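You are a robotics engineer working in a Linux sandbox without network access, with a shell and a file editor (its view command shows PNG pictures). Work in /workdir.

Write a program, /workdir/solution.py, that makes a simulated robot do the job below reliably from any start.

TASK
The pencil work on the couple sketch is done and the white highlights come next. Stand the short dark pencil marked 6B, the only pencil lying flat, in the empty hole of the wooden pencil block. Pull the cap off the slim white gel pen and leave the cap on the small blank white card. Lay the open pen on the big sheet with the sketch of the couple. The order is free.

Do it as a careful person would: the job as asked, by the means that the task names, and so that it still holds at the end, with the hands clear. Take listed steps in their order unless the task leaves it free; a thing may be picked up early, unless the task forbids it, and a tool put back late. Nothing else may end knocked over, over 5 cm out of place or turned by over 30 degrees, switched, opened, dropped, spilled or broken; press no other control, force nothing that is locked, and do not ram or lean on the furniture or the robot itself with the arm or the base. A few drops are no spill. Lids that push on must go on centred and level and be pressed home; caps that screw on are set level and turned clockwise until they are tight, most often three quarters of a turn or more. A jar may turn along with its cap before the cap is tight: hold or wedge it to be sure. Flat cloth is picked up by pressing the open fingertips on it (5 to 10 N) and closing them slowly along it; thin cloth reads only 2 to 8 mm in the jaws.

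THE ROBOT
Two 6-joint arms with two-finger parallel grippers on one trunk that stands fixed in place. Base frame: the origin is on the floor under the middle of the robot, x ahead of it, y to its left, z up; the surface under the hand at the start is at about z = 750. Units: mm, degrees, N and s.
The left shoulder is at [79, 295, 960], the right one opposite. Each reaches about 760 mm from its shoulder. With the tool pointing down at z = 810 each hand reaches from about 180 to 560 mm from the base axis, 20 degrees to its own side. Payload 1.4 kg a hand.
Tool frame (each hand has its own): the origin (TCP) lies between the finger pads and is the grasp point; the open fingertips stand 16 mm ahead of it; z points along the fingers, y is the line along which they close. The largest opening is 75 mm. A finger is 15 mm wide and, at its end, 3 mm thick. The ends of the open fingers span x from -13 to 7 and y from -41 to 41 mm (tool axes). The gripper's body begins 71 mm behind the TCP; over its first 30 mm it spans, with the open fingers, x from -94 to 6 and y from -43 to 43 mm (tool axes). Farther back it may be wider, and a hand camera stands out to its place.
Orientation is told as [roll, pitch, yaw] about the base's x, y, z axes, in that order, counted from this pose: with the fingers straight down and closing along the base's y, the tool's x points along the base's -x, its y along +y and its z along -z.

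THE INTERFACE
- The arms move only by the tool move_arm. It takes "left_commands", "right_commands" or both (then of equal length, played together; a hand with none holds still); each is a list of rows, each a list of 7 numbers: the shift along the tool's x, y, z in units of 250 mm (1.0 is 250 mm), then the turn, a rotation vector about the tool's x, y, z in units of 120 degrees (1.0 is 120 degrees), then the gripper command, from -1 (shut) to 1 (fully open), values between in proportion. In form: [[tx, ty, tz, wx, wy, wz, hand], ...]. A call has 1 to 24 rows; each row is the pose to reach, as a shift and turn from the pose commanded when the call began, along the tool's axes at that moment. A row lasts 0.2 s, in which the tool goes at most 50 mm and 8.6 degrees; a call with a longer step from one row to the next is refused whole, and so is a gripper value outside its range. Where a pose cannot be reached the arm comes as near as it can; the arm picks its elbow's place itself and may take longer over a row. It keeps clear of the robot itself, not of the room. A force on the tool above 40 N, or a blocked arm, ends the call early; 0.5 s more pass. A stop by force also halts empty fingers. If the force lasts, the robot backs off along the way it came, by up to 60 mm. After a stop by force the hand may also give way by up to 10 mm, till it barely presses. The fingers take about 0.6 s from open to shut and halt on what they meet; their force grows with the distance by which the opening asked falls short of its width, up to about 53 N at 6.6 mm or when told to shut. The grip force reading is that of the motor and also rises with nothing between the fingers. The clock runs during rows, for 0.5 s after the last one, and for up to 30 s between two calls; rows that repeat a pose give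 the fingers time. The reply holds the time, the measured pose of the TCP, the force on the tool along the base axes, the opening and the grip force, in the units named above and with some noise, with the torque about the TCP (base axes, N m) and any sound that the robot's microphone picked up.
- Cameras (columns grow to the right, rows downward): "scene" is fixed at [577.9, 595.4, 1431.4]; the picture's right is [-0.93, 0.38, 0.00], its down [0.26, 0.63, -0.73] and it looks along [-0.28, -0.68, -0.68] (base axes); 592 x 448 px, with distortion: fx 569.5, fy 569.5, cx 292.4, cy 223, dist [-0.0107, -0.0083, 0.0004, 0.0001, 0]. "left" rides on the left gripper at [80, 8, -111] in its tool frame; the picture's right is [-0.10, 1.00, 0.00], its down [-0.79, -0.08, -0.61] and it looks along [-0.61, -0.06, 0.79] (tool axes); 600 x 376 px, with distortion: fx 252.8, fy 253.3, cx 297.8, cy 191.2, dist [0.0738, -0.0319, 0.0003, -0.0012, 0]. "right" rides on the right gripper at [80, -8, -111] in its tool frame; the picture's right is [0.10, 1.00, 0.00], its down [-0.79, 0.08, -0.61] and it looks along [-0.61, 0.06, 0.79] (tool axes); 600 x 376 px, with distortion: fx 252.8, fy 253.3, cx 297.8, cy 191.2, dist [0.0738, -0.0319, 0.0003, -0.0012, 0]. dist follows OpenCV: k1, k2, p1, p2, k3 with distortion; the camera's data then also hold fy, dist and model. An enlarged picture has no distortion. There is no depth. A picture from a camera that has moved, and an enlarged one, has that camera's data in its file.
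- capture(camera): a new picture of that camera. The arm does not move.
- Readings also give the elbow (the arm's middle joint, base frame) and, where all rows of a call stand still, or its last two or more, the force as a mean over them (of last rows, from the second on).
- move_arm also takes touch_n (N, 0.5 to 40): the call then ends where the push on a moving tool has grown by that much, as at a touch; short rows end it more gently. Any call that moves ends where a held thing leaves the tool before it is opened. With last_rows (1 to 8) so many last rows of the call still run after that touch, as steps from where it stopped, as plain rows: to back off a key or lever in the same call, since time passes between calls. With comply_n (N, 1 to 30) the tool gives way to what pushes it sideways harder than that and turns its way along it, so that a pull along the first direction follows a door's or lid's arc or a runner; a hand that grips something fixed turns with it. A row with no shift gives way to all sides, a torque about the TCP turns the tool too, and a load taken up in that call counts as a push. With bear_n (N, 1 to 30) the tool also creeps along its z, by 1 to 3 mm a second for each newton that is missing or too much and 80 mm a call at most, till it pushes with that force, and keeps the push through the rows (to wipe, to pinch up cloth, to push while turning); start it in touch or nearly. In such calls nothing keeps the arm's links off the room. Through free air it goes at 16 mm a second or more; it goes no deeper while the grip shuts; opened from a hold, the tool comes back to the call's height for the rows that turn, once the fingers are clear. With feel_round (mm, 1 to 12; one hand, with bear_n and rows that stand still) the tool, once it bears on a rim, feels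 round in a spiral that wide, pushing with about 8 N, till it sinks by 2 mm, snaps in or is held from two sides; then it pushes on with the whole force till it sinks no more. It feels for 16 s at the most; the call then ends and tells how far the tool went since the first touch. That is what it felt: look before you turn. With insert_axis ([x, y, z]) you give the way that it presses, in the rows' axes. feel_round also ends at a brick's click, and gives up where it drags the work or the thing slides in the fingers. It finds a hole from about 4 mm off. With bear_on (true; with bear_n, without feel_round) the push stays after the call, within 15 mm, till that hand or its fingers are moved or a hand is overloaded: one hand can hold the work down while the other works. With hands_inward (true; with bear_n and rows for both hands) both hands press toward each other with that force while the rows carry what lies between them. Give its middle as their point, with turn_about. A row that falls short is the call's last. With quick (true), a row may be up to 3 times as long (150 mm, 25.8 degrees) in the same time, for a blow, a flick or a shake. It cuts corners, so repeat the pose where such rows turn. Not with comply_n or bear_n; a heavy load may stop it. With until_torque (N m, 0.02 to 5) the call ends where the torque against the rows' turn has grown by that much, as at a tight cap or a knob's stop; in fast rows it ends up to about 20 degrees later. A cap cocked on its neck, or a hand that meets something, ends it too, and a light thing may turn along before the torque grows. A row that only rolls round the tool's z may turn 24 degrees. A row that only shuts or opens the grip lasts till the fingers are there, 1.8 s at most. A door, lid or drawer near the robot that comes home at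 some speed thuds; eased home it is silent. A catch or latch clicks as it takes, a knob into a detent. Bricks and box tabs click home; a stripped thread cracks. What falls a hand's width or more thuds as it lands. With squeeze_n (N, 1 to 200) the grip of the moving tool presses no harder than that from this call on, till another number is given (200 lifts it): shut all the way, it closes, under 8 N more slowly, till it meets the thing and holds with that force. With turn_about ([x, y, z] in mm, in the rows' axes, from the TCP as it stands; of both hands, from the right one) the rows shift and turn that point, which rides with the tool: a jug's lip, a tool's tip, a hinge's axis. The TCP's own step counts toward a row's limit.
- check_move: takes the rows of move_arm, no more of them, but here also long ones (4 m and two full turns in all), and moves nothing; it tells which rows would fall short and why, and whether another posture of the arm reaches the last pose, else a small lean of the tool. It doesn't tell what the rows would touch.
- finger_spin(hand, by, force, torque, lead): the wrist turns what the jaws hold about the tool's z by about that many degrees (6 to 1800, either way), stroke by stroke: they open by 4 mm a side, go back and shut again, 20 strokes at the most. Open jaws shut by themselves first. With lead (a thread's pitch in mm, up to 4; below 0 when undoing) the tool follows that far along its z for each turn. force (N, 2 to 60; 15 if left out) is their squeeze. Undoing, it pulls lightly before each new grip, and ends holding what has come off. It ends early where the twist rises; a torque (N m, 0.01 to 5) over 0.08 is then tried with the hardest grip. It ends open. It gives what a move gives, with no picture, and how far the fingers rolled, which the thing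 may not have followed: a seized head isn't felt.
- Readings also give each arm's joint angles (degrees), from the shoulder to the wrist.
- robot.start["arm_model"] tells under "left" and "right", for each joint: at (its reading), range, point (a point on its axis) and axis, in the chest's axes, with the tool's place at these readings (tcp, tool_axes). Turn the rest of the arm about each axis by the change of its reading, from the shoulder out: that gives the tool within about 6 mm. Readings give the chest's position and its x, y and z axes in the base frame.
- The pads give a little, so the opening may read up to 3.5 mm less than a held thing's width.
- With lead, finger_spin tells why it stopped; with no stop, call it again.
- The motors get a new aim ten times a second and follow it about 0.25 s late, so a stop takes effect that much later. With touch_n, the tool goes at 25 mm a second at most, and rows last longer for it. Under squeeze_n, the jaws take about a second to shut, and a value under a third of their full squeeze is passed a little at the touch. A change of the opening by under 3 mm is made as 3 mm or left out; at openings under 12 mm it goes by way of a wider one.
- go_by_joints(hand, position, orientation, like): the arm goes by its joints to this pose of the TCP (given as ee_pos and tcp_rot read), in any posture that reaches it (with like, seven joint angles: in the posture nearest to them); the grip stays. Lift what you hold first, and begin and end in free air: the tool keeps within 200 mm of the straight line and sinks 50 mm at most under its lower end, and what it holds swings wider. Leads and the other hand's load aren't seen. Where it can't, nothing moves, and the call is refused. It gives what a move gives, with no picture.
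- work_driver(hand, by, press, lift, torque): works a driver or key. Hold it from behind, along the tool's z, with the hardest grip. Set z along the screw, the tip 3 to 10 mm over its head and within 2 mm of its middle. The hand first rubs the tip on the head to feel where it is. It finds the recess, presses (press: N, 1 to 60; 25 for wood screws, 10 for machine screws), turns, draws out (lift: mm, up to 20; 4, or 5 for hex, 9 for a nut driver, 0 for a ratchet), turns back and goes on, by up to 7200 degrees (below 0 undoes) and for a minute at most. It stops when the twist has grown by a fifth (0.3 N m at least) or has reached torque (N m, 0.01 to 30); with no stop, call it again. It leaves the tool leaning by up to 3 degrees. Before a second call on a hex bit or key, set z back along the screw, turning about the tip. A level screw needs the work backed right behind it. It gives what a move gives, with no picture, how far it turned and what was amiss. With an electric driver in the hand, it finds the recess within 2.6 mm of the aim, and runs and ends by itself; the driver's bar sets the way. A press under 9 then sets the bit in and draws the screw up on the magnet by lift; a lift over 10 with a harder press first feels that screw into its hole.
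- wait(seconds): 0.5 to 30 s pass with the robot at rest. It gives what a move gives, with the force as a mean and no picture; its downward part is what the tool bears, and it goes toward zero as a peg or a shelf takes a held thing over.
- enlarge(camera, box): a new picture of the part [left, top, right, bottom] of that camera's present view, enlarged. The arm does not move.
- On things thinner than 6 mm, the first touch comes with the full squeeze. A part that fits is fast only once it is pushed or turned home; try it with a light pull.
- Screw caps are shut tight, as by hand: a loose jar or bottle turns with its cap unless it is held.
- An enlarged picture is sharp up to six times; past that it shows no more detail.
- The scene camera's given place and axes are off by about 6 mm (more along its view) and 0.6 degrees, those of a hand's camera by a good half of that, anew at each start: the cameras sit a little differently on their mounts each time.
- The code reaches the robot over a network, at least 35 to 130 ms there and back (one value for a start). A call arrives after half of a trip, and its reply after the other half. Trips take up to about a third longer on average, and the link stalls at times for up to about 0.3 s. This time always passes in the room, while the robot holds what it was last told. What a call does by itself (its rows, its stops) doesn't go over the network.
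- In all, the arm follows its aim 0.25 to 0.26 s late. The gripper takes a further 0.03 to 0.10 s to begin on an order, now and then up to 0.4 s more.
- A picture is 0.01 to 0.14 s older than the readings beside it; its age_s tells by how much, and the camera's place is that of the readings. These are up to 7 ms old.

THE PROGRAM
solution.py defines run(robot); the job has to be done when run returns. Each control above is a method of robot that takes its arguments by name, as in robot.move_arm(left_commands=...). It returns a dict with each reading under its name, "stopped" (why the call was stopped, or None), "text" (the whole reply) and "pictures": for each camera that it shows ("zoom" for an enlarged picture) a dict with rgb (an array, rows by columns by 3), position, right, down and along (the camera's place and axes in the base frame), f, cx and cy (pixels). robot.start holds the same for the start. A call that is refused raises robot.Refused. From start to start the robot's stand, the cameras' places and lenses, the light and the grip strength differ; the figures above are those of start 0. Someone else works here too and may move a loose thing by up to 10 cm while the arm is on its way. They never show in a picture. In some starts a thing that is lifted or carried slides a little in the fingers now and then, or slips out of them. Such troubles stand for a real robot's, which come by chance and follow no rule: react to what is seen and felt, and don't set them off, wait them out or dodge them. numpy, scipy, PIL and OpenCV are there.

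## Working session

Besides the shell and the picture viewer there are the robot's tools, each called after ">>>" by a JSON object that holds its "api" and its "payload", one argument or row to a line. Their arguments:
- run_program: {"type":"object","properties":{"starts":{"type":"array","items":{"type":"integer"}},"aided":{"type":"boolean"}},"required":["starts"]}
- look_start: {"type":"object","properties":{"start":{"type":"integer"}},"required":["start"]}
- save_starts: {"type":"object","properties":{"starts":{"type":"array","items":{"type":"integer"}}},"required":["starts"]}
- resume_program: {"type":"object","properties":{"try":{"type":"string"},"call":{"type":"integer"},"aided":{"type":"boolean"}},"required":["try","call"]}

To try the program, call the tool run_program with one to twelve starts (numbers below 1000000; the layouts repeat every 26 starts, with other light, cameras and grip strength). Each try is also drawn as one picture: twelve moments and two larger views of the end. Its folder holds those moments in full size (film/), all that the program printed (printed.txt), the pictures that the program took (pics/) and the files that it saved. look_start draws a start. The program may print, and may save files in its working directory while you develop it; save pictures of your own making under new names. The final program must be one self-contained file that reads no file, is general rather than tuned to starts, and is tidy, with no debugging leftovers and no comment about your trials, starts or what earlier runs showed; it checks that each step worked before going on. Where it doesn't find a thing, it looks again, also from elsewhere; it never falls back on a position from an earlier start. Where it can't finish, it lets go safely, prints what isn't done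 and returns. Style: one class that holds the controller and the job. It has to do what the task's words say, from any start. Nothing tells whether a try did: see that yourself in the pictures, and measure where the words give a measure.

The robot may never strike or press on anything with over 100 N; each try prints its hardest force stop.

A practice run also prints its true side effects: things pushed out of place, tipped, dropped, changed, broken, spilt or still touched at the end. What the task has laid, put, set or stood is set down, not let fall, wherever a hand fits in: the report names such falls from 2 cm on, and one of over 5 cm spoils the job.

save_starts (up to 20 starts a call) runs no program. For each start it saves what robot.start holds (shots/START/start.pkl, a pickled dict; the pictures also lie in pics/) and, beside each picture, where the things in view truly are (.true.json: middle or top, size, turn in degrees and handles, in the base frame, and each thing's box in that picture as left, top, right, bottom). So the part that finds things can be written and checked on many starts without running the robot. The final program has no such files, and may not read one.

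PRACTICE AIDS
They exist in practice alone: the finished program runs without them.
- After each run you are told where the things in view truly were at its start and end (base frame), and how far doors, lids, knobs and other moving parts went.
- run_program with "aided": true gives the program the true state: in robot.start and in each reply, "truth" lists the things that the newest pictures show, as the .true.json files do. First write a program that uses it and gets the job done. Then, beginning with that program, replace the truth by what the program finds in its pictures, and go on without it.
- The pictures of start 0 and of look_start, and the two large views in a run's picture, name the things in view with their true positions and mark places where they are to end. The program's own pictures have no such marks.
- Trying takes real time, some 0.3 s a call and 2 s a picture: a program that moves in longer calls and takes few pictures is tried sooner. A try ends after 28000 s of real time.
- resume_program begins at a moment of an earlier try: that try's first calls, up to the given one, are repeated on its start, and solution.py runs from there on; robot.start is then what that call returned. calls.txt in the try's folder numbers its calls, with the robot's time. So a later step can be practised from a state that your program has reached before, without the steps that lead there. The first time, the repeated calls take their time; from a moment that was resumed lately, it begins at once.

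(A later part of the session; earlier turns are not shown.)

```bash
cd /workdir && cat dev/parts/c_vision*
```

```text
    # ---------------------------------------------------------------- cameras

    @staticmethod
    def read_axes(picture):
        return turn(turn_vector(np.array([picture["right"], picture["down"], picture["along"]]).T))

    @staticmethod
    def read_lens(picture):
        return Record(focal=np.array([picture["f"], picture.get("fy", picture["f"])]),
                      centre=np.array([picture["cx"], picture["cy"]]),
                      dist=np.array(picture.get("dist", np.zeros(5)), float),
                      size=np.array(picture["rgb"].shape[1::-1]))

    def camera(self, side, q, errors=None):
        """Place and axes of a hand's camera."""
        errors = self.state[SLOT[side]] if errors is None else errors
        place, tool = self.actual(side, q, errors)[:2]
        arm = self.arms[side]
        return place + tool @ (arm.eye + errors[17:20]), tool @ turn(errors[20:23]) @ arm.gaze

    def develop(self, camera, picture):
        """A picture as a view: camera pose, brightness, yellowness and warmth (red over blue)."""
        view = Record(camera=camera, lens=self.read_lens(picture),
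                      eye=np.array(picture["position"], float), axes=self.read_axes(picture),
                      q={side: self.joints(side) for side in SIDES},
                      openings={side: self.opening(side) for side in SIDES}, boxes=set())
        rgb = cv2.GaussianBlur(np.asarray(picture["rgb"], np.float32), (0, 0), 0.7)
        if camera in SIDES:
            view.eye, view.axes = self.camera(camera, view.q[camera])
            clipped = np.clip((rgb.min(axis=2, keepdims=True) - 235.0) / 15.0, 0.0, 1.0)
            rgb = rgb * self.arms[camera].balance ** (1.0 - clipped)
        view.light, view.yellow = rgb[..., 0], rgb[..., 1] - rgb[..., 2]
        view.warmth = np.log((rgb[..., 0] + 6.0) / (rgb[..., 2] + 6.0))
        view.rgb = picture["rgb"]  # dbg
        if self.log: cv2.imwrite('v%03d_%s.png' % (len(self.shots) + 1, camera[0]), picture["rgb"][..., ::-1])  # dbg
        self.shots.append((camera, {k: v for k, v in picture.items() if k != 'rgb'}, {k: v for k, v in self.reply.items() if k not in ('pictures', 'text')}, self.state.copy(), self.spread.copy(), set(self.mapped), pickle.dumps((self.rods, self.held, self.emptiness, self.bare))))  # dbg
        return view

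    def look(self, camera):
        view = self.develop(camera, self.robot.capture(camera=camera)["pictures"][camera])
        if camera in SIDES:
            self.register(view)
        return view

    def zoom(self, view, points, border):
        """An enlarged view of points with `border` mm round them. The camera must not have moved."""
        pixels, size = self.project(view, points), view.lens.size
        border = border * view.lens.focal[0] / length(points - view.eye).min()
        span = size * np.clip(((np.ptp(pixels, axis=0) + 2 * border) / size).max(), 1 / 6, 1.0)
        low = np.clip((pixels.min(axis=0) + pixels.max(axis=0) - span) / 2, 0, size - span)
        reply = self.robot.enlarge(camera=view.camera, box=[int(v) for v in (*low, *(low + span))])
        close = self.develop(view.camera, reply["pictures"]["zoom"])
        close.eye, close.axes = view.eye, view.axes
        return close

    @staticmethod
    def project(view, points):
        local = (points - view.eye) @ view.axes
        flat = local[..., :2] / np.maximum(local[..., 2:], 1e-3)
        k1, k2, p1, p2 = view.lens.dist[:4]
        r2 = np.minimum(np.sum(flat ** 2, axis=-1, keepdims=True), 2.5)
        skew = np.clip(flat, -2.0, 2.0) @ np.array([[p2], [p1]])
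        bent = flat * (1.0 + k1 * r2 + k2 * r2 ** 2 + 2.0 * skew) + r2 * np.array([p2, p1])
        return bent * view.lens.focal + view.lens.centre

    @staticmethod
    def rays(view, pixels):
        flat = (np.asarray(pixels, float) - view.lens.centre) / view.lens.focal
        straight = cv2.undistortPoints(flat.reshape(-1, 1, 2), np.eye(3), view.lens.dist)
        return unit(straight.reshape(flat.shape) @ view.axes.T[:2] + view.axes[:, 2])

    def on_level(self, view, pixels, height):
        rays = self.rays(view, pixels)
        return view.eye + rays * (height - view.eye[2]) / np.minimum(rays[..., 2:], -0.02)

    def in_frame(self, view, points, border=3.0):
        pixels = self.project(view, points)
        return np.all((pixels > border) & (pixels < view.lens.size - 1 - border), axis=-1)

    def visible(self, view, points, margin=4.0):
        """Which points are in the picture and behind neither arm."""
        seen = self.in_frame(view, points)
        sight = points - view.eye
        for side in SIDES:
            if side == view.camera:
                shares = np.minimum(np.arange(45.0, 170.0, 5.0) / length(sight)[:, None], 1.0)
            else:
                shares = np.linspace(0.05, 1.0, 40)[None]
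            way = view.eye + shares[..., None] * sight[:, None]
            seen &= self.arm_distance(side, view.q[side], view.openings[side], way).min(axis=1) > margin
        return seen

    @staticmethod
    def blobs(mask, smallest):
        """The pixels of each connected patch of a mask."""
        count, labels, stats, _ = cv2.connectedComponentsWithStats(mask.astype(np.uint8))
        for label in range(1, count):
            left, top, width, height, area = stats[label]
            if area >= smallest:
                rows, columns = np.nonzero(labels[top:top + height, left:left + width] == label)
                yield np.column_stack([columns + left, rows + top])

    # ---------------------------------------------------------------- card, sheet and block

    def box_frame(self, name, place=None):
        x, y, yaw = self.state[SLOT[name]] if place is None else place
        return np.array([x, y, TABLE]), turn(yaw * UP)

    def box_gap(self, name, points):
        """Distance of points from a box's footprint, below zero inside it."""
        origin, axes = self.box_frame(name)
        half = np.array(BOXES[name][:2]) / 2
        return box_distance(((points - origin) @ axes)[..., :2], -half, half)

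    def box_mask(self, view, name, border):
        """The pixels that a mapped box covers."""
        mask = np.zeros(view.light.shape, np.uint8)
        if name in self.mapped:
            origin, axes = self.box_frame(name)
            size = np.array(BOXES[name]) + (2 * border, 2 * border, 0.0)
            shares = np.linspace(-0.5, 0.5, 15)
            points = origin + (np.array(list(product(shares, shares, (0, 1)))) * size) @ axes.T
            points = points[self.in_frame(view, points, -2.0 * view.lens.focal[0])]
            if len(points) > 2:
                cv2.fillConvexPoly(mask, cv2.convexHull(np.int32(self.project(view, points).round())), 1)
        return mask > 0

    @staticmethod
    def outline(name, eye):
        """Points on a box's silhouette seen from `eye`, and their edges' directions, in its frame."""
        half = np.array(BOXES[name]) / 2
        eye = eye - half[2] * UP
        rounded = half - (0.8 if name == "block" else 0.0)
        points, ways = [], []
        for along, a, b in ((0, 1, 2), (1, 0, 2), (2, 0, 1)):
            for sign_a, sign_b in product((-1, 1), repeat=2):
                if (sign_a * eye[a] > half[a]) != (sign_b * eye[b] > half[b]):
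                    middle = rounded * (sign_a * np.eye(3)[a] + sign_b * np.eye(3)[b]) + half[2] * UP
                    for step in np.arange(6.0 - half[along], half[along] - 5.0, 5.0):
                        points.append(middle + step * np.eye(3)[along])
                        ways.append(np.eye(3)[along])
        return np.array(points), np.array(ways)

    @staticmethod
    def find_edges(view, name, pixels, normals, reach):
        """The step from the box's colour down to the dark table along each normal."""
        offsets = np.arange(-reach - 2.0, reach + 2.1, 0.5)
        lines = pixels[:, None] + normals[:, None] * offsets[:, None]
        light, warmth = sample(view.light, lines), sample(view.warmth, lines)[:, :-8]
        drop = light[:, 2:-6] - light[:, 6:-2]
        coloured = warmth > 0.14 if name == "block" else np.abs(warmth) < 0.17
        valid = coloured & (drop > 20.0) & (light[:, :-8] > 1.4 * light[:, 8:])
        score = valid * drop * (1.0 - 0.6 * np.abs(offsets[4:-4]) / reach)
        rows, best = np.arange(len(pixels)), score.argmax(axis=1)
        near = np.clip(best[:, None] + np.arange(-3, 4), 0, drop.shape[1] - 1)
        weights = drop[rows[:, None], near]
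        weights = np.maximum(weights - 0.6 * weights.max(axis=1, keepdims=True), 1e-6)
        offset = np.sum(weights * offsets[4:-4][near], axis=1) / weights.sum(axis=1)
        return pixels + normals * offset[:, None], score[rows, best] > 0

    def trace(self, view, name, place):
        """Fit a box to the edges near `place`. Gives its edge points, or None if it isn't there."""
        origin, axes = self.box_frame(name, place)
        prior = np.diag(np.array([25.0, 25.0, 6.0, 0.03, 0.03, 0.2]) ** -2.0)
        shift = np.zeros(6)

        def placed(local, shift):
            return origin + shift[:3] + local @ (turn(shift[3:]) @ axes).T

        for reach in (24.0, 14.0, 8.0, 4.0, 3.0):
            eye = (view.eye - origin - shift[:3]) @ turn(shift[3:]) @ axes
            local, ways = self.outline(name, eye)
            if reach in (24.0, 8.0, 3.0) or len(seen) != len(local):
                seen = self.visible(view, placed(local, shift)) if len(local) else np.zeros(0, bool)
            if seen.sum() < 20:
                return None
            local, ways = local[seen], ways[seen]
            pixels = self.project(view, placed(local, shift))
            normals = unit(self.project(view, placed(local + ways, shift)) - pixels)[:, ::-1] * (1, -1)
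            core = 0.98 * local + 0.01 * BOXES[name][2] * UP
            normals *= np.sign(np.sum(normals * (pixels - self.project(view, placed(core, shift))), 1))[:, None]
            edges, found = self.find_edges(view, name, pixels, normals, reach)
            if found.sum() < 15:
                return None

            def misses(shift):
                return np.sum((self.project(view, placed(local, shift)) - edges) * normals, axis=1)

            shift = robust_fit(misses, prior, shift, reach / 5, found * 4.0 / reach ** 2, 3)[0]
        good = found & (np.abs(misses(shift)) < 1.5)
        crosswise = np.sort(ways[good].sum(axis=0))[-2]
        if good.mean() < 0.55 or crosswise < 4 or abs(shift[2]) > 22 or length(shift[3:5]) > 0.14:
            return None
        return Record(local=local[good], edges=edges[good], normals=normals[good],
                      place=np.asarray(place) + shift[[0, 1, 5]],
                      share=good.sum() / len(seen), match=good.mean())

    def discover(self, view, name):
        """Search the whole picture for a box."""
        long, short, height = BOXES[name]
        coloured = view.warmth > 0.16 if name == "block" else np.abs(view.warmth) < 0.14
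        guesses, best = [], None
        for level in (200.0, 165.0, 130.0):
            mask = (coloured & (view.light > level)).astype(np.uint8)
            for pixels in self.blobs(cv2.morphologyEx(mask, cv2.MORPH_OPEN, np.ones((5, 5))), 500):
                points = self.on_level(view, pixels[::3], TABLE + 0.7 * height)
                centre, (a, b), degrees = cv2.minAreaRect(np.float32(points[:, :2]))
                guess = np.array([*centre, np.radians(degrees + (90 if b > a else 0))])
                fits = 0.65 * long < max(a, b) < 1.3 * long + height and \
                    0.6 * short < min(a, b) < 1.3 * short + 1.5 * height
                taken = any(self.box_gap(other, points.mean(axis=0)) < 0 for other in self.mapped - {name})
                near = self.in_reach(points.mean(axis=0), 700.0 if name == "sheet" else 520.0)
                if fits and near and not taken and all(length(guess[:2] - g[:2]) > 4 for g in guesses):
                    guesses.append(guess)
        for guess in guesses:
            found = self.trace(view, name, guess)
            least = best.share if best else 0.8 if name == "card" else 0.6
            if found and found.share > least and found.match > (0.65 if name == "block" else 0.8):
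                if name != "card" or self.is_blank(view, name, found.place):
                    best = found
        return best

    def is_blank(self, view, name, place):
        origin, axes = self.box_frame(name, place)
        shares = np.linspace(-0.3, 0.3, 25)
        points = origin + (np.array(list(product(shares, shares, [1]))) * BOXES[name]) @ axes.T
        light = sample(view.light, self.project(view, points[self.visible(view, points)]))
        return len(light) > 0 and np.percentile(light, 2) > 0.8 * np.median(light)

    def register(self, view):
        """Refine the arm's errors, the boxes' places and the view's pose by the boxes in view."""
        traces = {}
        for name in BOXES:
            found = self.trace(view, name, self.state[SLOT[name]]) if name in self.mapped else None
            found = found or self.discover(view, name)
            if found:
                turns = round((found.place[2] - self.state[SLOT[name]][2]) / np.pi)
                found.place[2] -= turns * np.pi
                found.local = found.local @ turn(turns * np.pi * UP)
                traces[name] = found
        if not traces:
            self.note('reg', view.camera, 'nothing')  # dbg
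            return
        new = set(traces) - self.mapped
        best = self.adjust(view, traces, new)
        if best.cost > 40.0:
            for name in set(traces) - new:
                if traces[name].share > 0.4:
                    other = self.adjust(view, traces, new | {name})
                else:
                    other = self.adjust(view, {n: t for n, t in traces.items() if n != name}, new)
                self.note('  moved?', name, best.cost, other.cost)  # dbg
                other.cost += 25.0
                best = min(best, other, key=lambda fit: fit.cost)
        self.note('reg', view.camera, {n: round(float(t.share), 2) for n, t in traces.items()}, 'cost', best.cost, 'd', self.actual(view.camera, view.q[view.camera], best.state[SLOT[view.camera]])[0] - self.actual(view.camera, view.q[view.camera])[0])  # dbg
        if best.cost < 90.0:
            self.state, self.spread, view.eye, view.axes = best.state, best.spread, best.eye, best.axes
            self.mapped |= new
            view.boxes = best.boxes

    def adjust(self, view, traces, moved):
        """One filter update from a view's edge points, with the places of `moved` boxes left free."""
        side, state, spread = view.camera, self.state.copy(), self.spread.copy()
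        spread[SLOT[side], SLOT[side]] += (0.03 * ERROR_SPREAD) ** 2
        for name in traces:
            slot = SLOT[name]
            spread[slot, slot] += np.array([0.2, 0.2, 0.001]) ** 2
            if name in moved:
                state[slot] = traces[name].place
                spread[slot, :] = spread[:, slot] = 0.0
                spread[slot, slot] = np.array([60.0, 60.0, 0.5]) ** 2
        used = np.concatenate([SLOT[name] for name in (side, *traces)])
        before = np.diag(np.concatenate([np.zeros(len(used)), PLAY ** 2]))
        before[:-6, :-6] = spread[np.ix_(used, used)]
        prior = np.linalg.inv(before)

        def apply(change):
            trial = state.copy()
            trial[used] += change[:-6]
            eye, axes = self.camera(side, view.q[side], trial[SLOT[side]])
            return Record(state=trial, spread=spread, cost=0.0, lens=view.lens, boxes=set(traces),
                          eye=eye + change[-6:-3], axes=turn(change[-3:]) @ axes)

        def misses(change):
            trial, parts = apply(change), []
            for name, found in traces.items():
                origin, axes = self.box_frame(name, trial.state[SLOT[name]])
                pixels = self.project(trial, origin + found.local @ axes.T)
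                parts.append(np.sum((pixels - found.edges) * found.normals, axis=1))
            return np.concatenate(parts)

        if not traces:
            return apply(np.zeros(len(prior)))
        change, gained, cost = robust_fit(misses, prior, None, 8.0, 0.4, 2)
        change, gained, cost = robust_fit(misses, prior, change, 1.5, 0.4, 2)
        gain = spread[:, used] @ prior[:-6, :-6]
        narrowed = (before - np.linalg.inv(prior + gained))[:-6, :-6]
        result = apply(change)
        result.state, result.cost = state + gain @ change[:-6], cost
        result.spread = spread - gain @ (narrowed + narrowed.T) @ gain.T / 2
        return result
```

```bash
cd /workdir && cat dev/parts/d_rods* 
```

```text
    # ---------------------------------------------------------------- pencil, pen and cap
    # The pencil's axis points to its point, the capped pen's to its cap.

    @staticmethod
    def rod_points(rod, count=7):
        return rod.centre + np.multiply.outer(np.linspace(-0.5, 0.5, count), RODS[rod.kind][0] * rod.axis)

    def pencils_in(self, view):
        """Pencils on the table: a yellow end with a navy shaft of the right length behind it."""
        size, radius = RODS["pencil"]
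        block = self.box_mask(view, "block", 1.0)
        yellow = ((view.warmth > 0.72) & (view.light > 105.0) | (view.yellow > 55.0)) & ~block
        navy = (view.warmth < -0.14).astype(np.float32)
        ways = heading(np.radians(np.arange(360.0)))
        for pixels in self.blobs(yellow, 5):
            points = self.on_level(view, pixels, TABLE + radius)
            end = points.mean(axis=0)
            if not 1.5 < np.sqrt(points.var(axis=0).sum()) < 8.0:
                continue
            shafts = end + ways[:, None] * np.arange(8.0, 92.0, 2.0)[:, None]
            match = sample(navy, self.project(view, shafts)).mean(axis=1)
            axis = unit((match * (ways @ ways[match.argmax()] > 0.99)) ** 4 @ ways)
            rod = Record(kind="pencil", centre=end + (size / 2 - 5.0) * axis, axis=axis)
            beside = np.vstack([self.rod_points(rod) + way * 13.0 * np.cross(UP, axis) for way in (-1, 1)])
            point = self.project(view, end + np.arange(92.0, 112.0)[:, None] * axis)
            beyond = self.project(view, end + np.arange(118.0, 130.0)[:, None] * axis)
            if (match.max() > 0.5 and sample(navy, self.project(view, beside)).mean() < 0.3
                    and sample(view.light, point).max() > 90.0 and sample(navy, beyond).mean() < 0.3
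                    and not sample(block, np.vstack([point, self.project(view, self.rod_points(rod))])).any()):
                yield rod

    def on_paper(self, points):
        gaps = [self.box_gap(name, points) for name in self.mapped - {"block"}]
        return np.min(gaps, axis=0) < 8.0 if gaps else np.zeros(points.shape[:-1], bool)

    def white_mask(self, view):
        """Slim white things: brighter than the table round them, or a shade darker than the paper."""
        def square(mm):
            return np.ones((int(mm * max(view.lens.focal[0] / (view.eye[2] - TABLE), 1.3)) | 1,) * 2)

        blue = (view.light + 6.0) / np.exp(view.warmth)
        rise = cv2.morphologyEx(blue, cv2.MORPH_TOPHAT, square(27.0))
        bright = (rise > np.maximum(45.0, 0.45 * cv2.dilate(rise, square(5.0)))) & (blue > 95.0)
        bright &= np.abs(view.warmth + 0.07) < 0.24
        unlined = np.where(self.box_mask(view, "sheet", 0.0),
                           cv2.morphologyEx(view.light, cv2.MORPH_CLOSE, square(3.1)), view.light)
        shade = 1.0 - unlined / (cv2.morphologyEx(unlined, cv2.MORPH_CLOSE, square(32.0)) + 1.0)
        inner, outer = (self.box_mask(view, "card", border) | self.box_mask(view, "sheet", border)
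                        for border in (-3.0, 2.5))
        shade *= inner & (cv2.erode(unlined, square(4.0)) > 110.0)
        mask = bright & ~outer | (shade > np.clip(0.45 * cv2.dilate(shade, square(12.0)), 0.035, 0.09))
        bridged = cv2.morphologyEx(mask.astype(np.uint8), cv2.MORPH_CLOSE, square(9.0)) > 0
        return mask | bridged & outer

    @staticmethod
    def profile(view, points):
        """The ends of a patch of points seen as a round rod, its widths, and each point's twelfth of it."""
        middle = points.mean(axis=0)
        axis = np.linalg.eigh(np.cov(points.T))[1][:, -1]
        along, across = (points - middle) @ axis, (points - middle) @ np.cross(UP, axis)
        height = view.eye[2] - middle[2]
        parts = ((along - along.min()) / np.ptp(along) * 11.999).astype(int)
        widths = np.array([across[parts == i].std() if np.any(parts == i) else 0.0 for i in range(12)])
        widths *= np.sqrt(12.0) / np.hypot(1.0, (middle - view.eye) @ np.cross(UP, axis) / height)
        ends = middle + np.array([[along.min()], [along.max()]]) * axis
        overhang = np.abs((ends - view.eye) @ axis) / height * widths[[0, -1]] * 0.35
        return ends + (overhang * (1, -1))[:, None] * axis, widths, parts

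    def white_rods_in(self, view):
        """Pens and caps, told apart by their length and their widths."""
        for pixels in self.blobs(self.white_mask(view), 60):
            points = self.on_level(view, pixels, TABLE + 5.5)
            ends, widths, parts = self.profile(view, points)
            if length(ends[1] - ends[0]) < 58.0 and np.sum(widths > 7.0) > 4:
                ends, widths, _ = self.profile(view, points[widths[parts] > 0.6 * np.sort(widths)[-3]])  # no clip
            size, usual = length(ends[1] - ends[0]), np.median(widths)
            if 20 < size < 175 and 5 < usual < 25 and self.in_reach(ends[0], 620) and self.visible(view, ends, 1.0).all(): self.note('  white', ends.mean(axis=0), np.degrees(bearing(ends[1] - ends[0])), 'size', size, widths)  # dbg
            vague = self.on_paper(ends).any()  # there only its shading shows
            if (128.0 < size < 176.0 and 3.0 < usual < 28.0 if vague else
                    141.0 < size < 163.0 and 7.0 < usual < 18.0 and widths[[0, -1]].max() > 0.8 * usual):
                bare = not vague and widths[[0, -1]].min() < 0.72 * usual
                kind = "pen" if bare or "cap" in self.rods else "capped pen"
            elif 23.0 < size < (60.0 if vague else 39.0) and 8.5 < usual < (28.0 if vague else 18.0):
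                kind = "cap"
            else:
                continue
            axis = unit(ends[1] - ends[0])
            if self.visible(view, ends + np.array([[-4.0], [4.0]]) * axis, 1.0).all():
                thicker = widths[-3:].sum() > widths[:3].sum()
                yield Record(kind=kind, centre=ends.mean(axis=0), axis=axis if thicker else -axis)

    def rods_in(self, view, kinds):
        """The rods of some kinds that a view shows on the table."""
        found = self.pencils_in(view) if "pencil" in kinds else self.white_rods_in(view)
        return [rod for rod in found if rod.kind in kinds and self.plausible(rod)]

    def plausible(self, rod):
        """Whether a rod can have come to where it seems to be. Other small white things look like the cap."""
        if rod.kind != "cap":
            return self.on_paper(rod.centre) or self.in_reach(rod.centre, 560.0)
        was_bare = self.bare[length(CELLS - rod.centre) < 20.0].sum() > 4
        return (was_bare or self.on_paper(rod.centre)) and self.in_reach(rod.centre, 560.0)

    def refit(self, view, rod):
        """A lying rod's place, refined by the part of it that a view shows. None if it is gone."""
        size, radius = RODS[rod.kind]
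        if rod.kind == "pencil":
            mask, ends = view.warmth < -0.14, np.array(PAINTED) - size / 2
        else:
            mask, ends = self.white_mask(view), np.array([-0.5, 0.5]) * size
        along, across = np.arange(ends[0] - 30.0, ends[1] + 30.0), np.arange(-18.0, 18.1, 0.5)
        aside, line = np.cross(UP, rod.axis), rod.centre + along[:, None] * rod.axis
        seen = self.visible(view, line, 1.0)
        patch = sample(mask, self.project(view, line[:, None] + across[:, None] * aside)) > 0.5
        patch = cv2.morphologyEx(patch.astype(np.uint8), cv2.MORPH_CLOSE, np.ones((15, 1)))
        cells = max(self.blobs(patch & seen[:, None], 150), default=None,
                    key=lambda cells: np.sum(np.abs(across[cells[:, 0]]) < 9.0))
        if cells is None:
            return None
        rows = np.unique(cells[:, 1])
        sides = np.array([across[cells[cells[:, 1] == row, 0]][[0, -1]] for row in rows])
        full = np.ptp(sides, axis=1) > (7.0 if rod.kind == "cap" else 0.0)
        if full.sum() < 12:
            return None
        rows, middles = rows[full], sides[full].mean(axis=1)
        slant, offset = np.polyfit(along[rows], middles, 1) if len(rows) > 60 else (0.0, np.median(middles))
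        plain, slide = seen & ~(self.on_paper(line) & (rod.kind != "pencil")), 0.0
        slopes = np.abs((line[rows[[0, -1]]] - view.eye) @ rod.axis) / (view.eye[2] - TABLE)
        for slope, end, row, way in sorted(zip(slopes, ends, rows[[0, -1]], (-1, 1)), reverse=True):
            if plain[np.clip(row + 3 * way, 0, len(seen) - 1)]:
                miss, blur = along[row] - end - 0.6 * way * radius * slope, 2.0 + radius * slope * (0.4 + 0.4 * slope)
                slide = np.clip(slide, miss - blur, miss + blur)
        expected = np.sum((seen + 2.0 * plain) * (along > ends[0] + slide) * (along < ends[1] + slide)) / 3.0
        self.note('  refit', view.camera, rod.kind, 'slide', slide, 'off', offset, 'slant', slant, len(rows), expected, along[rows[[0, -1]]] - ends, slopes)  # dbg
        if abs(slide) > 15.0 or abs(offset) > 11.0 or abs(slant) > 0.14 or len(rows) < 0.6 * expected:
            return None
        return Record(kind=rod.kind, centre=rod.centre + slide * rod.axis + offset * aside,
                      axis=unit(rod.axis + slant * aside))

    # ---------------------------------------------------------------- the holes and the upright pencil

    def holes(self):
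        origin, axes = self.box_frame("block")
        return origin + HOLES[:, None] * axes[:, 0] + BOXES["block"][2] * UP

    def hole(self):
        return self.holes()[self.emptiness.argmax()]

    def vacancies(self, view):
        """For each hole, above 0 if wood shows right behind it, below 0 if a dark shaft hides that."""
        holes = self.holes()
        away = (holes - view.eye) * (1, 1, 0)
        points = holes[:, None] + np.arange(9.0, 18.0, 2.0)[:, None] * unit(away)[:, None]
        beside = np.arange(-3.0, 3.1)[:, None, None, None] * np.cross(UP, unit(away))[:, None]
        light = sample(view.light, self.project(view, points + beside)).mean(axis=2).min(axis=0)
        wood = sample(view.light, self.project(view, (holes[1:] + holes[:-1]) / 2)).max()
        fit = self.visible(view, points.reshape(-1, 3)).reshape(len(holes), -1).all(axis=1)
        fit &= np.abs(unit(away) @ self.box_frame("block")[1][:, 1]) > 0.45
        fit &= length(away) > 0.33 * (view.eye[2] - holes[0, 2])
        return fit * ("block" in view.boxes) * (light / wood - 0.5)

    def sight_butt(self, view, pencil, reach):
        """The ray to the middle of the upright pencil's yellow end, or None."""
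        expected = pencil.centre - BUTT * pencil.axis
        scale = view.lens.focal[0] / ((expected - view.eye) @ view.axes[:, 2])
        found = []
        for pixels in self.blobs((view.warmth > 1.05) & (view.yellow > 22.0), 30.0 * scale ** 2):
            ray = self.rays(view, pixels.mean(axis=0))
            miss = length(np.cross(expected - view.eye, ray))
            if miss < reach and len(pixels) < 115.0 * scale ** 2:
                found.append((np.median(sample(view.warmth, pixels)) - miss / 60.0, *ray))
                self.note('  butt', view.camera, 'area', len(pixels) / scale ** 2, 'miss', miss, 'score', found[-1][0])  # dbg
        return np.array(max(found)[1:]) if found else None

    def sight_shaft(self, view, butt, axis, hinge):
        """The direction of the dark shaft from the yellow end; it can only have turned about `hinge`."""
        angles = np.radians(np.arange(-25.0, 25.1, 0.5))
        axes = turn(angles[:, None] * hinge) @ axis
        across = unit(np.cross(axis, butt - view.eye)) * np.array([[-5.5], [-2.5], [0.0], [2.5], [5.5]])
        points = butt + axes[:, None, None] * np.arange(8.0, 44.0)[:, None, None] + across
        light = np.log(np.clip(sample(view.light, self.project(view, points)), 15.0, 80.0))
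        score = light.mean(axis=1) @ np.array([0.5, -0.4, -0.2, -0.4, 0.5]) - 0.5 * np.abs(angles)
        self.note('  shaft', view.camera, np.degrees(angles[score.argmax()]), score.max(), score[50])  # dbg
        return axes[score.argmax()] if score.max() > 0.6 else axis

    def align_on_hole(self, view, pencil):
        """Shift a view's camera so that the empty hole shows exactly where the map has it."""
        steps = np.arange(-18.0, 18.1, 0.25)
        grid = np.stack([*np.meshgrid(steps, steps), np.zeros((len(steps),) * 2)], axis=-1)
        points, reach = self.hole() + grid, length(grid[36:-36, 36:-36])
        pixels, ends = self.project(view, points), self.project(view, self.rod_points(pencil)[[0, 3]])
        scale = view.lens.focal[0] / ((self.hole() - view.eye) @ view.axes[:, 2])
        usable = np.float32(self.in_frame(view, points) & (segment_distance(pixels, *ends) > 5.0 * scale))
        if usable.mean() < 0.45:
            return False
        warmth = sample(view.warmth, pixels)
        warmer = np.float32(np.clip((warmth - np.median(warmth[usable > 0]) - 0.05) / 0.15, 0.0, 1.0))
        disc, ring = (cv2.matchTemplate(warmer * usable, np.float32(shape), cv2.TM_CCORR)
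                      / (cv2.matchTemplate(usable, np.float32(shape), cv2.TM_CCORR) + 50.0)
                      for shape in (reach < HOLE_RIM, (reach >= HOLE_RIM) & (reach < 9.0)))
        score = disc - ring
        offset = grid[36:-36, 36:-36].reshape(-1, 3)[score.argmax()]
        self.note('  hole', view.camera, offset, score.max(), usable.mean())  # dbg
        if score.max() < 0.55 or np.abs(offset).max() > 8.9:
            return False
        view.eye = view.eye - offset
        return True
```

```bash
cd /workdir && cat dev/parts/e_plan*
```

```text
    # ---------------------------------------------------------------- looking for things

    def tour(self):
        """Views of the whole table from several postures of both arms."""
        for x, y, yaw, lean in ((330, 300, 0, 0), (420, 230, 20, 15), (330, 150, 50, 15), (330, 160, -25, 5)):
            for side, way in zip(SIDES, (1, -1)):
                tool = attitude(heading(np.radians(-way * yaw)), lean)
                q = self.solve(side, np.array([x, way * y, TABLE + 255.0]), tool)
                if q is not None and not self.held[side] and self.travel(side, q):
                    yield self.look(side)

    def search(self, centre):
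        """Views of a place from above, then of the whole table."""
        centre = np.array([centre[0], centre[1], TABLE])
        sides = sorted((side for side in SIDES if not self.held[side]),
                       key=lambda side: length(centre - self.arms[side].points[0]))
        for side, height in product(sides, (260.0, 350.0)):
            if OTHER[side] in sides:
                self.park(OTHER[side])
            q = self.vantage(side, centre + 80.0 * np.array([[0, 0, 0], *heading(np.arange(6.0))]),
                             lambda eye: 2.0 - length(eye - height * UP) / 150.0)
            self.arms[side].grip = 0.0
            if q is not None and self.travel(side, q):
                yield self.look(side)
        yield from self.tour()

    def survey(self):
        """Map the boxes, the empty hole, the rods and the bare table."""
        views = [self.develop(side, self.robot.start["pictures"][side]) for side in SIDES]
        for view in views:
            self.register(view)
        for side in SIDES:
            self.shift([side], max(TABLE + 240.0 - self.aimed_pose(side)[0][2], 0.0) * UP, 30.0)
            self.arms[side].grip = 0.0
        sightings = []
        for view in chain(self.tour(), views):
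            sightings += self.rods_in(view, ["pencil"]) + self.rods_in(view, ["capped pen"])
            even = cv2.morphologyEx(view.light, cv2.MORPH_GRADIENT, np.ones((7, 7))) < 25.0
            plain = sample(even & (view.light < 165.0), self.project(view, CELLS)) > 0.9
            if not any(view is first for first in views):
                self.bare |= plain & self.visible(view, CELLS, 10.0)
                self.emptiness += self.vacancies(view)
        for rod in sorted(sightings, key=lambda rod: sum(self.agree(rod, other) for other in sightings)):
            self.rods[rod.kind] = rod
        for rod in self.rods.values():
            self.bare |= segment_distance(CELLS, *self.rod_points(rod, 2)) < 22.0
        self.note('map', {n: self.state[SLOT[n]] * (1, 1, 57.3) for n in self.mapped}, {k: r.centre for k, r in self.rods.items()}, self.emptiness, self.bare.mean())  # dbg

    @staticmethod
    def agree(rod, other):
        return (rod.kind == other.kind and length(rod.centre - other.centre) < 20.0
                and (rod.axis @ other.axis > 0.9 or rod.kind in ("pen", "cap")))

    def sight(self, view, kinds, last):
        """The rods in a view or else in enlarged views of its papers, which are better exposed."""
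        parts = [self.rod_points(rod, 2) for rod in last if self.on_paper(rod.centre)]
        for name in sorted(view.boxes - {"block"}):
            origin, axes = self.box_frame(name)
            parts.append(origin + (np.array(list(product((-0.3, 0.3), (-0.3, 0.3), [0]))) * BOXES[name]) @ axes.T)
        closer = (self.zoom(view, points, 45.0) for points in parts if self.in_frame(view, points).any())
        return next(filter(None, (self.rods_in(each, kinds) for each in chain([view], closer))), [])

    def locate(self, *kinds):
        """Find a rod on the table. It counts once two sightings agree."""
        last = [self.rods[kind] for kind in kinds if kind in self.rods]
        centre = last[0].centre if last else CELLS.mean(axis=0)
        sightings = list(last)
        for view in self.search(centre):
            found = sorted(self.sight(view, kinds, last), key=lambda rod: length(rod.centre - centre))
            for rod in found:
                if any(self.agree(rod, other) for other in sightings):
                    self.note('located', rod.kind, rod.centre, np.degrees(bearing(rod.axis)))  # dbg
                    self.rods[rod.kind] = rod
                    return rod
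            sightings += found
        self.note('NOT FOUND', kinds)  # dbg
        return None

    def locate_box(self, name):
        """A view that shows a box, which puts it on the map afresh, or None."""
        centre = self.box_frame(name)[0] if name in self.mapped else CELLS.mean(axis=0)
        return next((view for view in self.search(centre) if name in view.boxes), None)

    # ---------------------------------------------------------------- planning
    # A grasp names a hand, the place along the rod, the way that the hand faces along it, its lean
    # and its opening. An option is a tuple of grasps made together. Spots are many rods in one record.

    def grasp_pose(self, rod, grasp):
        tool = attitude(grasp.way * rod.axis, grasp.lean)
        place = (rod.centre + grasp.along * rod.axis) * (1, 1, 0)
        return place + self.touch_height(tool)[..., None] * UP, tool

    def hover(self, rod, grasp, height=HOVER):
        place, tool = self.grasp_pose(rod, grasp)
        return self.solve(grasp.side, place + height * UP, tool)

    def ease(self, rod, option):
        """The least joint leeway on the way down to an option's grasps."""
        return np.min([self.comfort(grasp.side, place + height * UP, tool) for grasp in option
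                       for place, tool in [self.grasp_pose(rod, grasp)] for height in (-15.0, HOVER)], axis=0)

    def feasible(self, rod, option, now=True):
        """Whether the hands reach an option's grasps and have room there."""
        if self.ease(rod, option) < 3.5:
            return False
        qs = {side: self.arms[side].aim if self.held[side] and now else PARKED for side in SIDES}
        qs.update({grasp.side: self.hover(rod, grasp, 0.0) for grasp in option})
        others = [self.rod_points(other, 25) for other in self.lying(rod.kind)]
        return all(q is not None for q in qs.values()) and all(
            self.clearance(grasp.side, qs[grasp.side], qs[OTHER[grasp.side]], grasp.opening)[1] > 4.0
            and all(self.arm_distance(grasp.side, qs[grasp.side], grasp.opening, points).min() > 7.0
                    for points in others) for grasp in option)

    def lying(self, but):
        """The rods that lie on the table, but for one kind."""
        away = {but, *(rod.kind for rod in self.held.values() if rod)}
        return [rod for kind, rod in self.rods.items() if kind not in away]

    @staticmethod
    def plain_options():
        return [(Record(side=side, along=0.0, way=way, lean=lean, opening=opening),) for opening, lean, side, way
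                in product((36.0, 22.0), (10.0, 32.0, -15.0), SIDES, (-1, 1))]

    @staticmethod
    def spots(kind, centres):
        axes = heading(np.radians(np.arange(0.0, 360.0, 15.0)))
        centres = np.array(centres) * (1, 1, 0) + (TABLE + RODS[kind][1]) * UP
        return Record(kind=kind, centre=np.repeat(centres, len(axes), axis=0), axis=np.tile(axes, (len(centres), 1)))

    @staticmethod
    def some(spots, index):
        return Record(kind=spots.kind, centre=spots.centre[index], axis=spots.axis[index])

    def spot_on(self, name, kind, grasp):
        """The best spot for a rod on the card or the sheet, well inside its edges, or None."""
        origin, axes = self.box_frame(name)
        shares = np.linspace(-0.25, 0.25, 5)
        spots = self.spots(kind, origin + (np.array(list(product(shares, shares, [0]))) * BOXES[name]) @ axes.T)
        spots = self.some(spots, self.box_gap(name, self.rod_points(spots)).max(axis=0) < -20.0)
        ease = self.ease(spots, (grasp,))
        order = np.argsort(length(spots.centre - origin) / 4.0 - np.minimum(ease, 12.0) - 0.05 * ease)
        candidates = (self.some(spots, i) for i in order[ease[order] > 5.0][:40])
        return next((spot for spot in candidates if self.feasible(spot, (grasp,))), None)

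    def spot_aside(self, rod, grasp, options):
        """A spot on the bare table where a grasp can lay a rod and one of some options can take it."""
        spots = self.spots(rod.kind, CELLS[::11][length((CELLS[::11] - rod.centre)[:, :2]) < 330.0])
        points = self.rod_points(spots)
        taken = np.vstack([CELLS[~self.bare], *(self.rod_points(other) for other in self.lying(rod.kind))])
        room = np.min([cKDTree(taken).query(points)[0], points[..., 0] - CELLS[:, 0].min(),
                       *(self.box_gap(name, points) - BOXES[name][2] / 2 for name in self.mapped)], axis=(0, 1))
        roomiest = np.argsort(length(spots.centre - rod.centre) / 20.0 - np.minimum(room, 60.0))[:500]
        spots, room = self.some(spots, roomiest), room[roomiest]
        ease = np.minimum(self.ease(spots, (grasp,)), np.max([self.ease(spots, o) for o in options[:6]], axis=0))
        order = np.argsort(length(spots.centre - rod.centre) / 40.0 - spots.axis @ rod.axis
                           - np.minimum(ease, 15.0) - np.minimum(room, 60.0) / 5.0)
        candidates = (self.some(spots, i) for i in order[(ease[order] > 6.0) & (room[order] > 20.0)][:20])
        return next((spot for spot in candidates if self.feasible(spot, (grasp,))
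                     and any(self.feasible(spot, option, False) for option in options)), None)

    # ---------------------------------------------------------------- picking and laying

    def hold(self, grasp, rod):
        """Note how a rod lies in a hand."""
        place, tool = self.pose(grasp.side)
        self.held[grasp.side] = Record(kind=rod.kind, centre=(rod.centre - place) @ tool,
                                       axis=rod.axis @ tool, grasp=grasp)

    def carried(self, side):
        place, tool = self.pose(side)
        rod = self.held[side]
        return Record(kind=rod.kind, centre=place + tool @ rod.centre, axis=tool @ rod.axis)

    def holds(self, side):
        """Whether a hand still has its rod, going by the opening of its jaws."""
        if self.held[side]:
            self.rods[self.held[side].kind] = self.carried(side)
            if self.opening(side) < 2.0:
                self.note('LOST', side, self.held[side].kind)  # dbg
                self.held[side] = None
        return self.held[side] is not None

    def let_go(self, sides):
        """Open the hands on the table and lift them off."""
        self.grip(sides, max(self.opening(side) for side in sides) + 14.0)
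        self.held.update(dict.fromkeys(sides))
        self.shift(sides, (HOVER + 10.0) * UP)

    def pick(self, rod, option):
        """Take a rod off the table, looking at it twice on the way down."""
        sides = [grasp.side for grasp in option]
        seen = dict.fromkeys(sides, rod)
        for side in sorted(SIDES, key=lambda side: side == sides[0])[:-1]:
            self.park(side)
        for grasp in option:
            self.arms[grasp.side].grip = grasp.opening
            q = self.hover(rod, grasp)
            if q is None or not self.travel(grasp.side, q):
                return False
        for last in (False, True):
            seen = {side: self.refit(self.look(side), seen[side]) for side in sides}
            if not all(seen.values()):
                self.shift(sides, 40.0 * last * UP)
                return False
            poses = {grasp.side: self.grasp_pose(seen[grasp.side], grasp) for grasp in option}
            if not last:
                self.glide({side: (place + 18.0 * UP, tool) for side, (place, tool) in poses.items()})
            self.settle(poses)
        self.checked.clear()
        if self.touch_down(poses, 1.5 if self.on_paper(rod.centre) else -99.0):
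            for grasp in option:
                self.hold(grasp, seen[grasp.side])
            self.grip(sides, 0.0)
            self.note('gripped', [(self.opening(s), self.reply[s + '_finger_force'], self.held[s].centre) for s in sides])  # dbg
            if all(4.0 < self.opening(side) < 18.0 for side in sides):
                for grasp in option:
                    self.learn_touch(grasp.side)
                    self.centre_in_jaws(grasp, rod.kind)
                return self.shift(sides, 35.0 * UP, 8.0) and all([self.holds(side) for side in sides])
        self.let_go(sides)
        return False

    def centre_in_jaws(self, grasp, kind):
        """The shut jaws have drawn the rod to their middle, while it still lies on the table."""
        place, tool = self.pose(grasp.side)
        held = self.held[grasp.side]
        axis = grasp.way * unit(np.cross(tool[:, 1], UP))
        centre = (place + (held.centre @ held.axis) * axis) * (1, 1, 0) + (TABLE + RODS[kind][1]) * UP
        self.hold(grasp, Record(kind=kind, centre=centre, axis=axis))

    def lay(self, side, spot, name=None):
        """Set the held rod down on a spot, which is on the box `name` if that is given."""
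        grasp = self.held[side].grasp
        q = self.hover(spot, grasp, 30.0)
        if not self.held[OTHER[side]]:
            self.park(OTHER[side])
        if q is None or not self.travel(side, q, 25.0) or not self.holds(side):
            return False
        if name and not self.paper_under(self.look(side), spot, name):
            return False
        if not self.touch_down({side: self.grasp_pose(spot, grasp)}, 5.0):
            return False
        self.holds(side)
        self.let_go([side])
        return True

    def paper_under(self, view, spot, name):
        """Whether the card or the sheet still lies all round a spot."""
        points = (self.rod_points(spot, 5)[:, None] + 18.0 * heading(np.arange(0.0, 6.2, 0.7))).reshape(-1, 3)
        points = points * (1, 1, 0) + TABLE * UP
        pixels = self.project(view, points[self.visible(view, points)])
        white = (sample(view.light, pixels) > 130.0) & (np.abs(sample(view.warmth, pixels)) < 0.2)
        self.note('paper', name, white.sum(), len(white), self.box_gap(name, self.rod_points(spot)).max())  # dbg
        return np.sum(~white) <= 0.1 * len(white) and self.box_gap(name, self.rod_points(spot)).max() < -12.0

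    def set_aside(self, side, options=None):
        """Lay the held rod on the bare table, where one of some options can take it up again."""
        grasp = self.held[side].grasp
        spot = self.spot_aside(self.carried(side), grasp, options or [(grasp,)])
        self.note('set aside', side, spot)  # dbg
        return spot is not None and self.lay(side, spot)

    def take(self, rod, options):
        """Pick a rod up by the first feasible option, moving it to a handier spot if there is none."""
        for _ in range(2):
            if rod is None or not options:
                break
            option = next((option for option in options if self.feasible(rod, option)), None)
            self.note('take', rod.kind, option)  # dbg
            if option:
                return option if self.pick(rod, option) else None
            option = next((option for option in self.plain_options() if self.feasible(rod, option)
                           and self.spot_aside(rod, option[0], options)), None)
            self.note('relay', option)  # dbg
            if not (option and self.pick(rod, option) and self.set_aside(option[0].side, options)):
                break
            rod = self.locate(rod.kind)
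        return None
```

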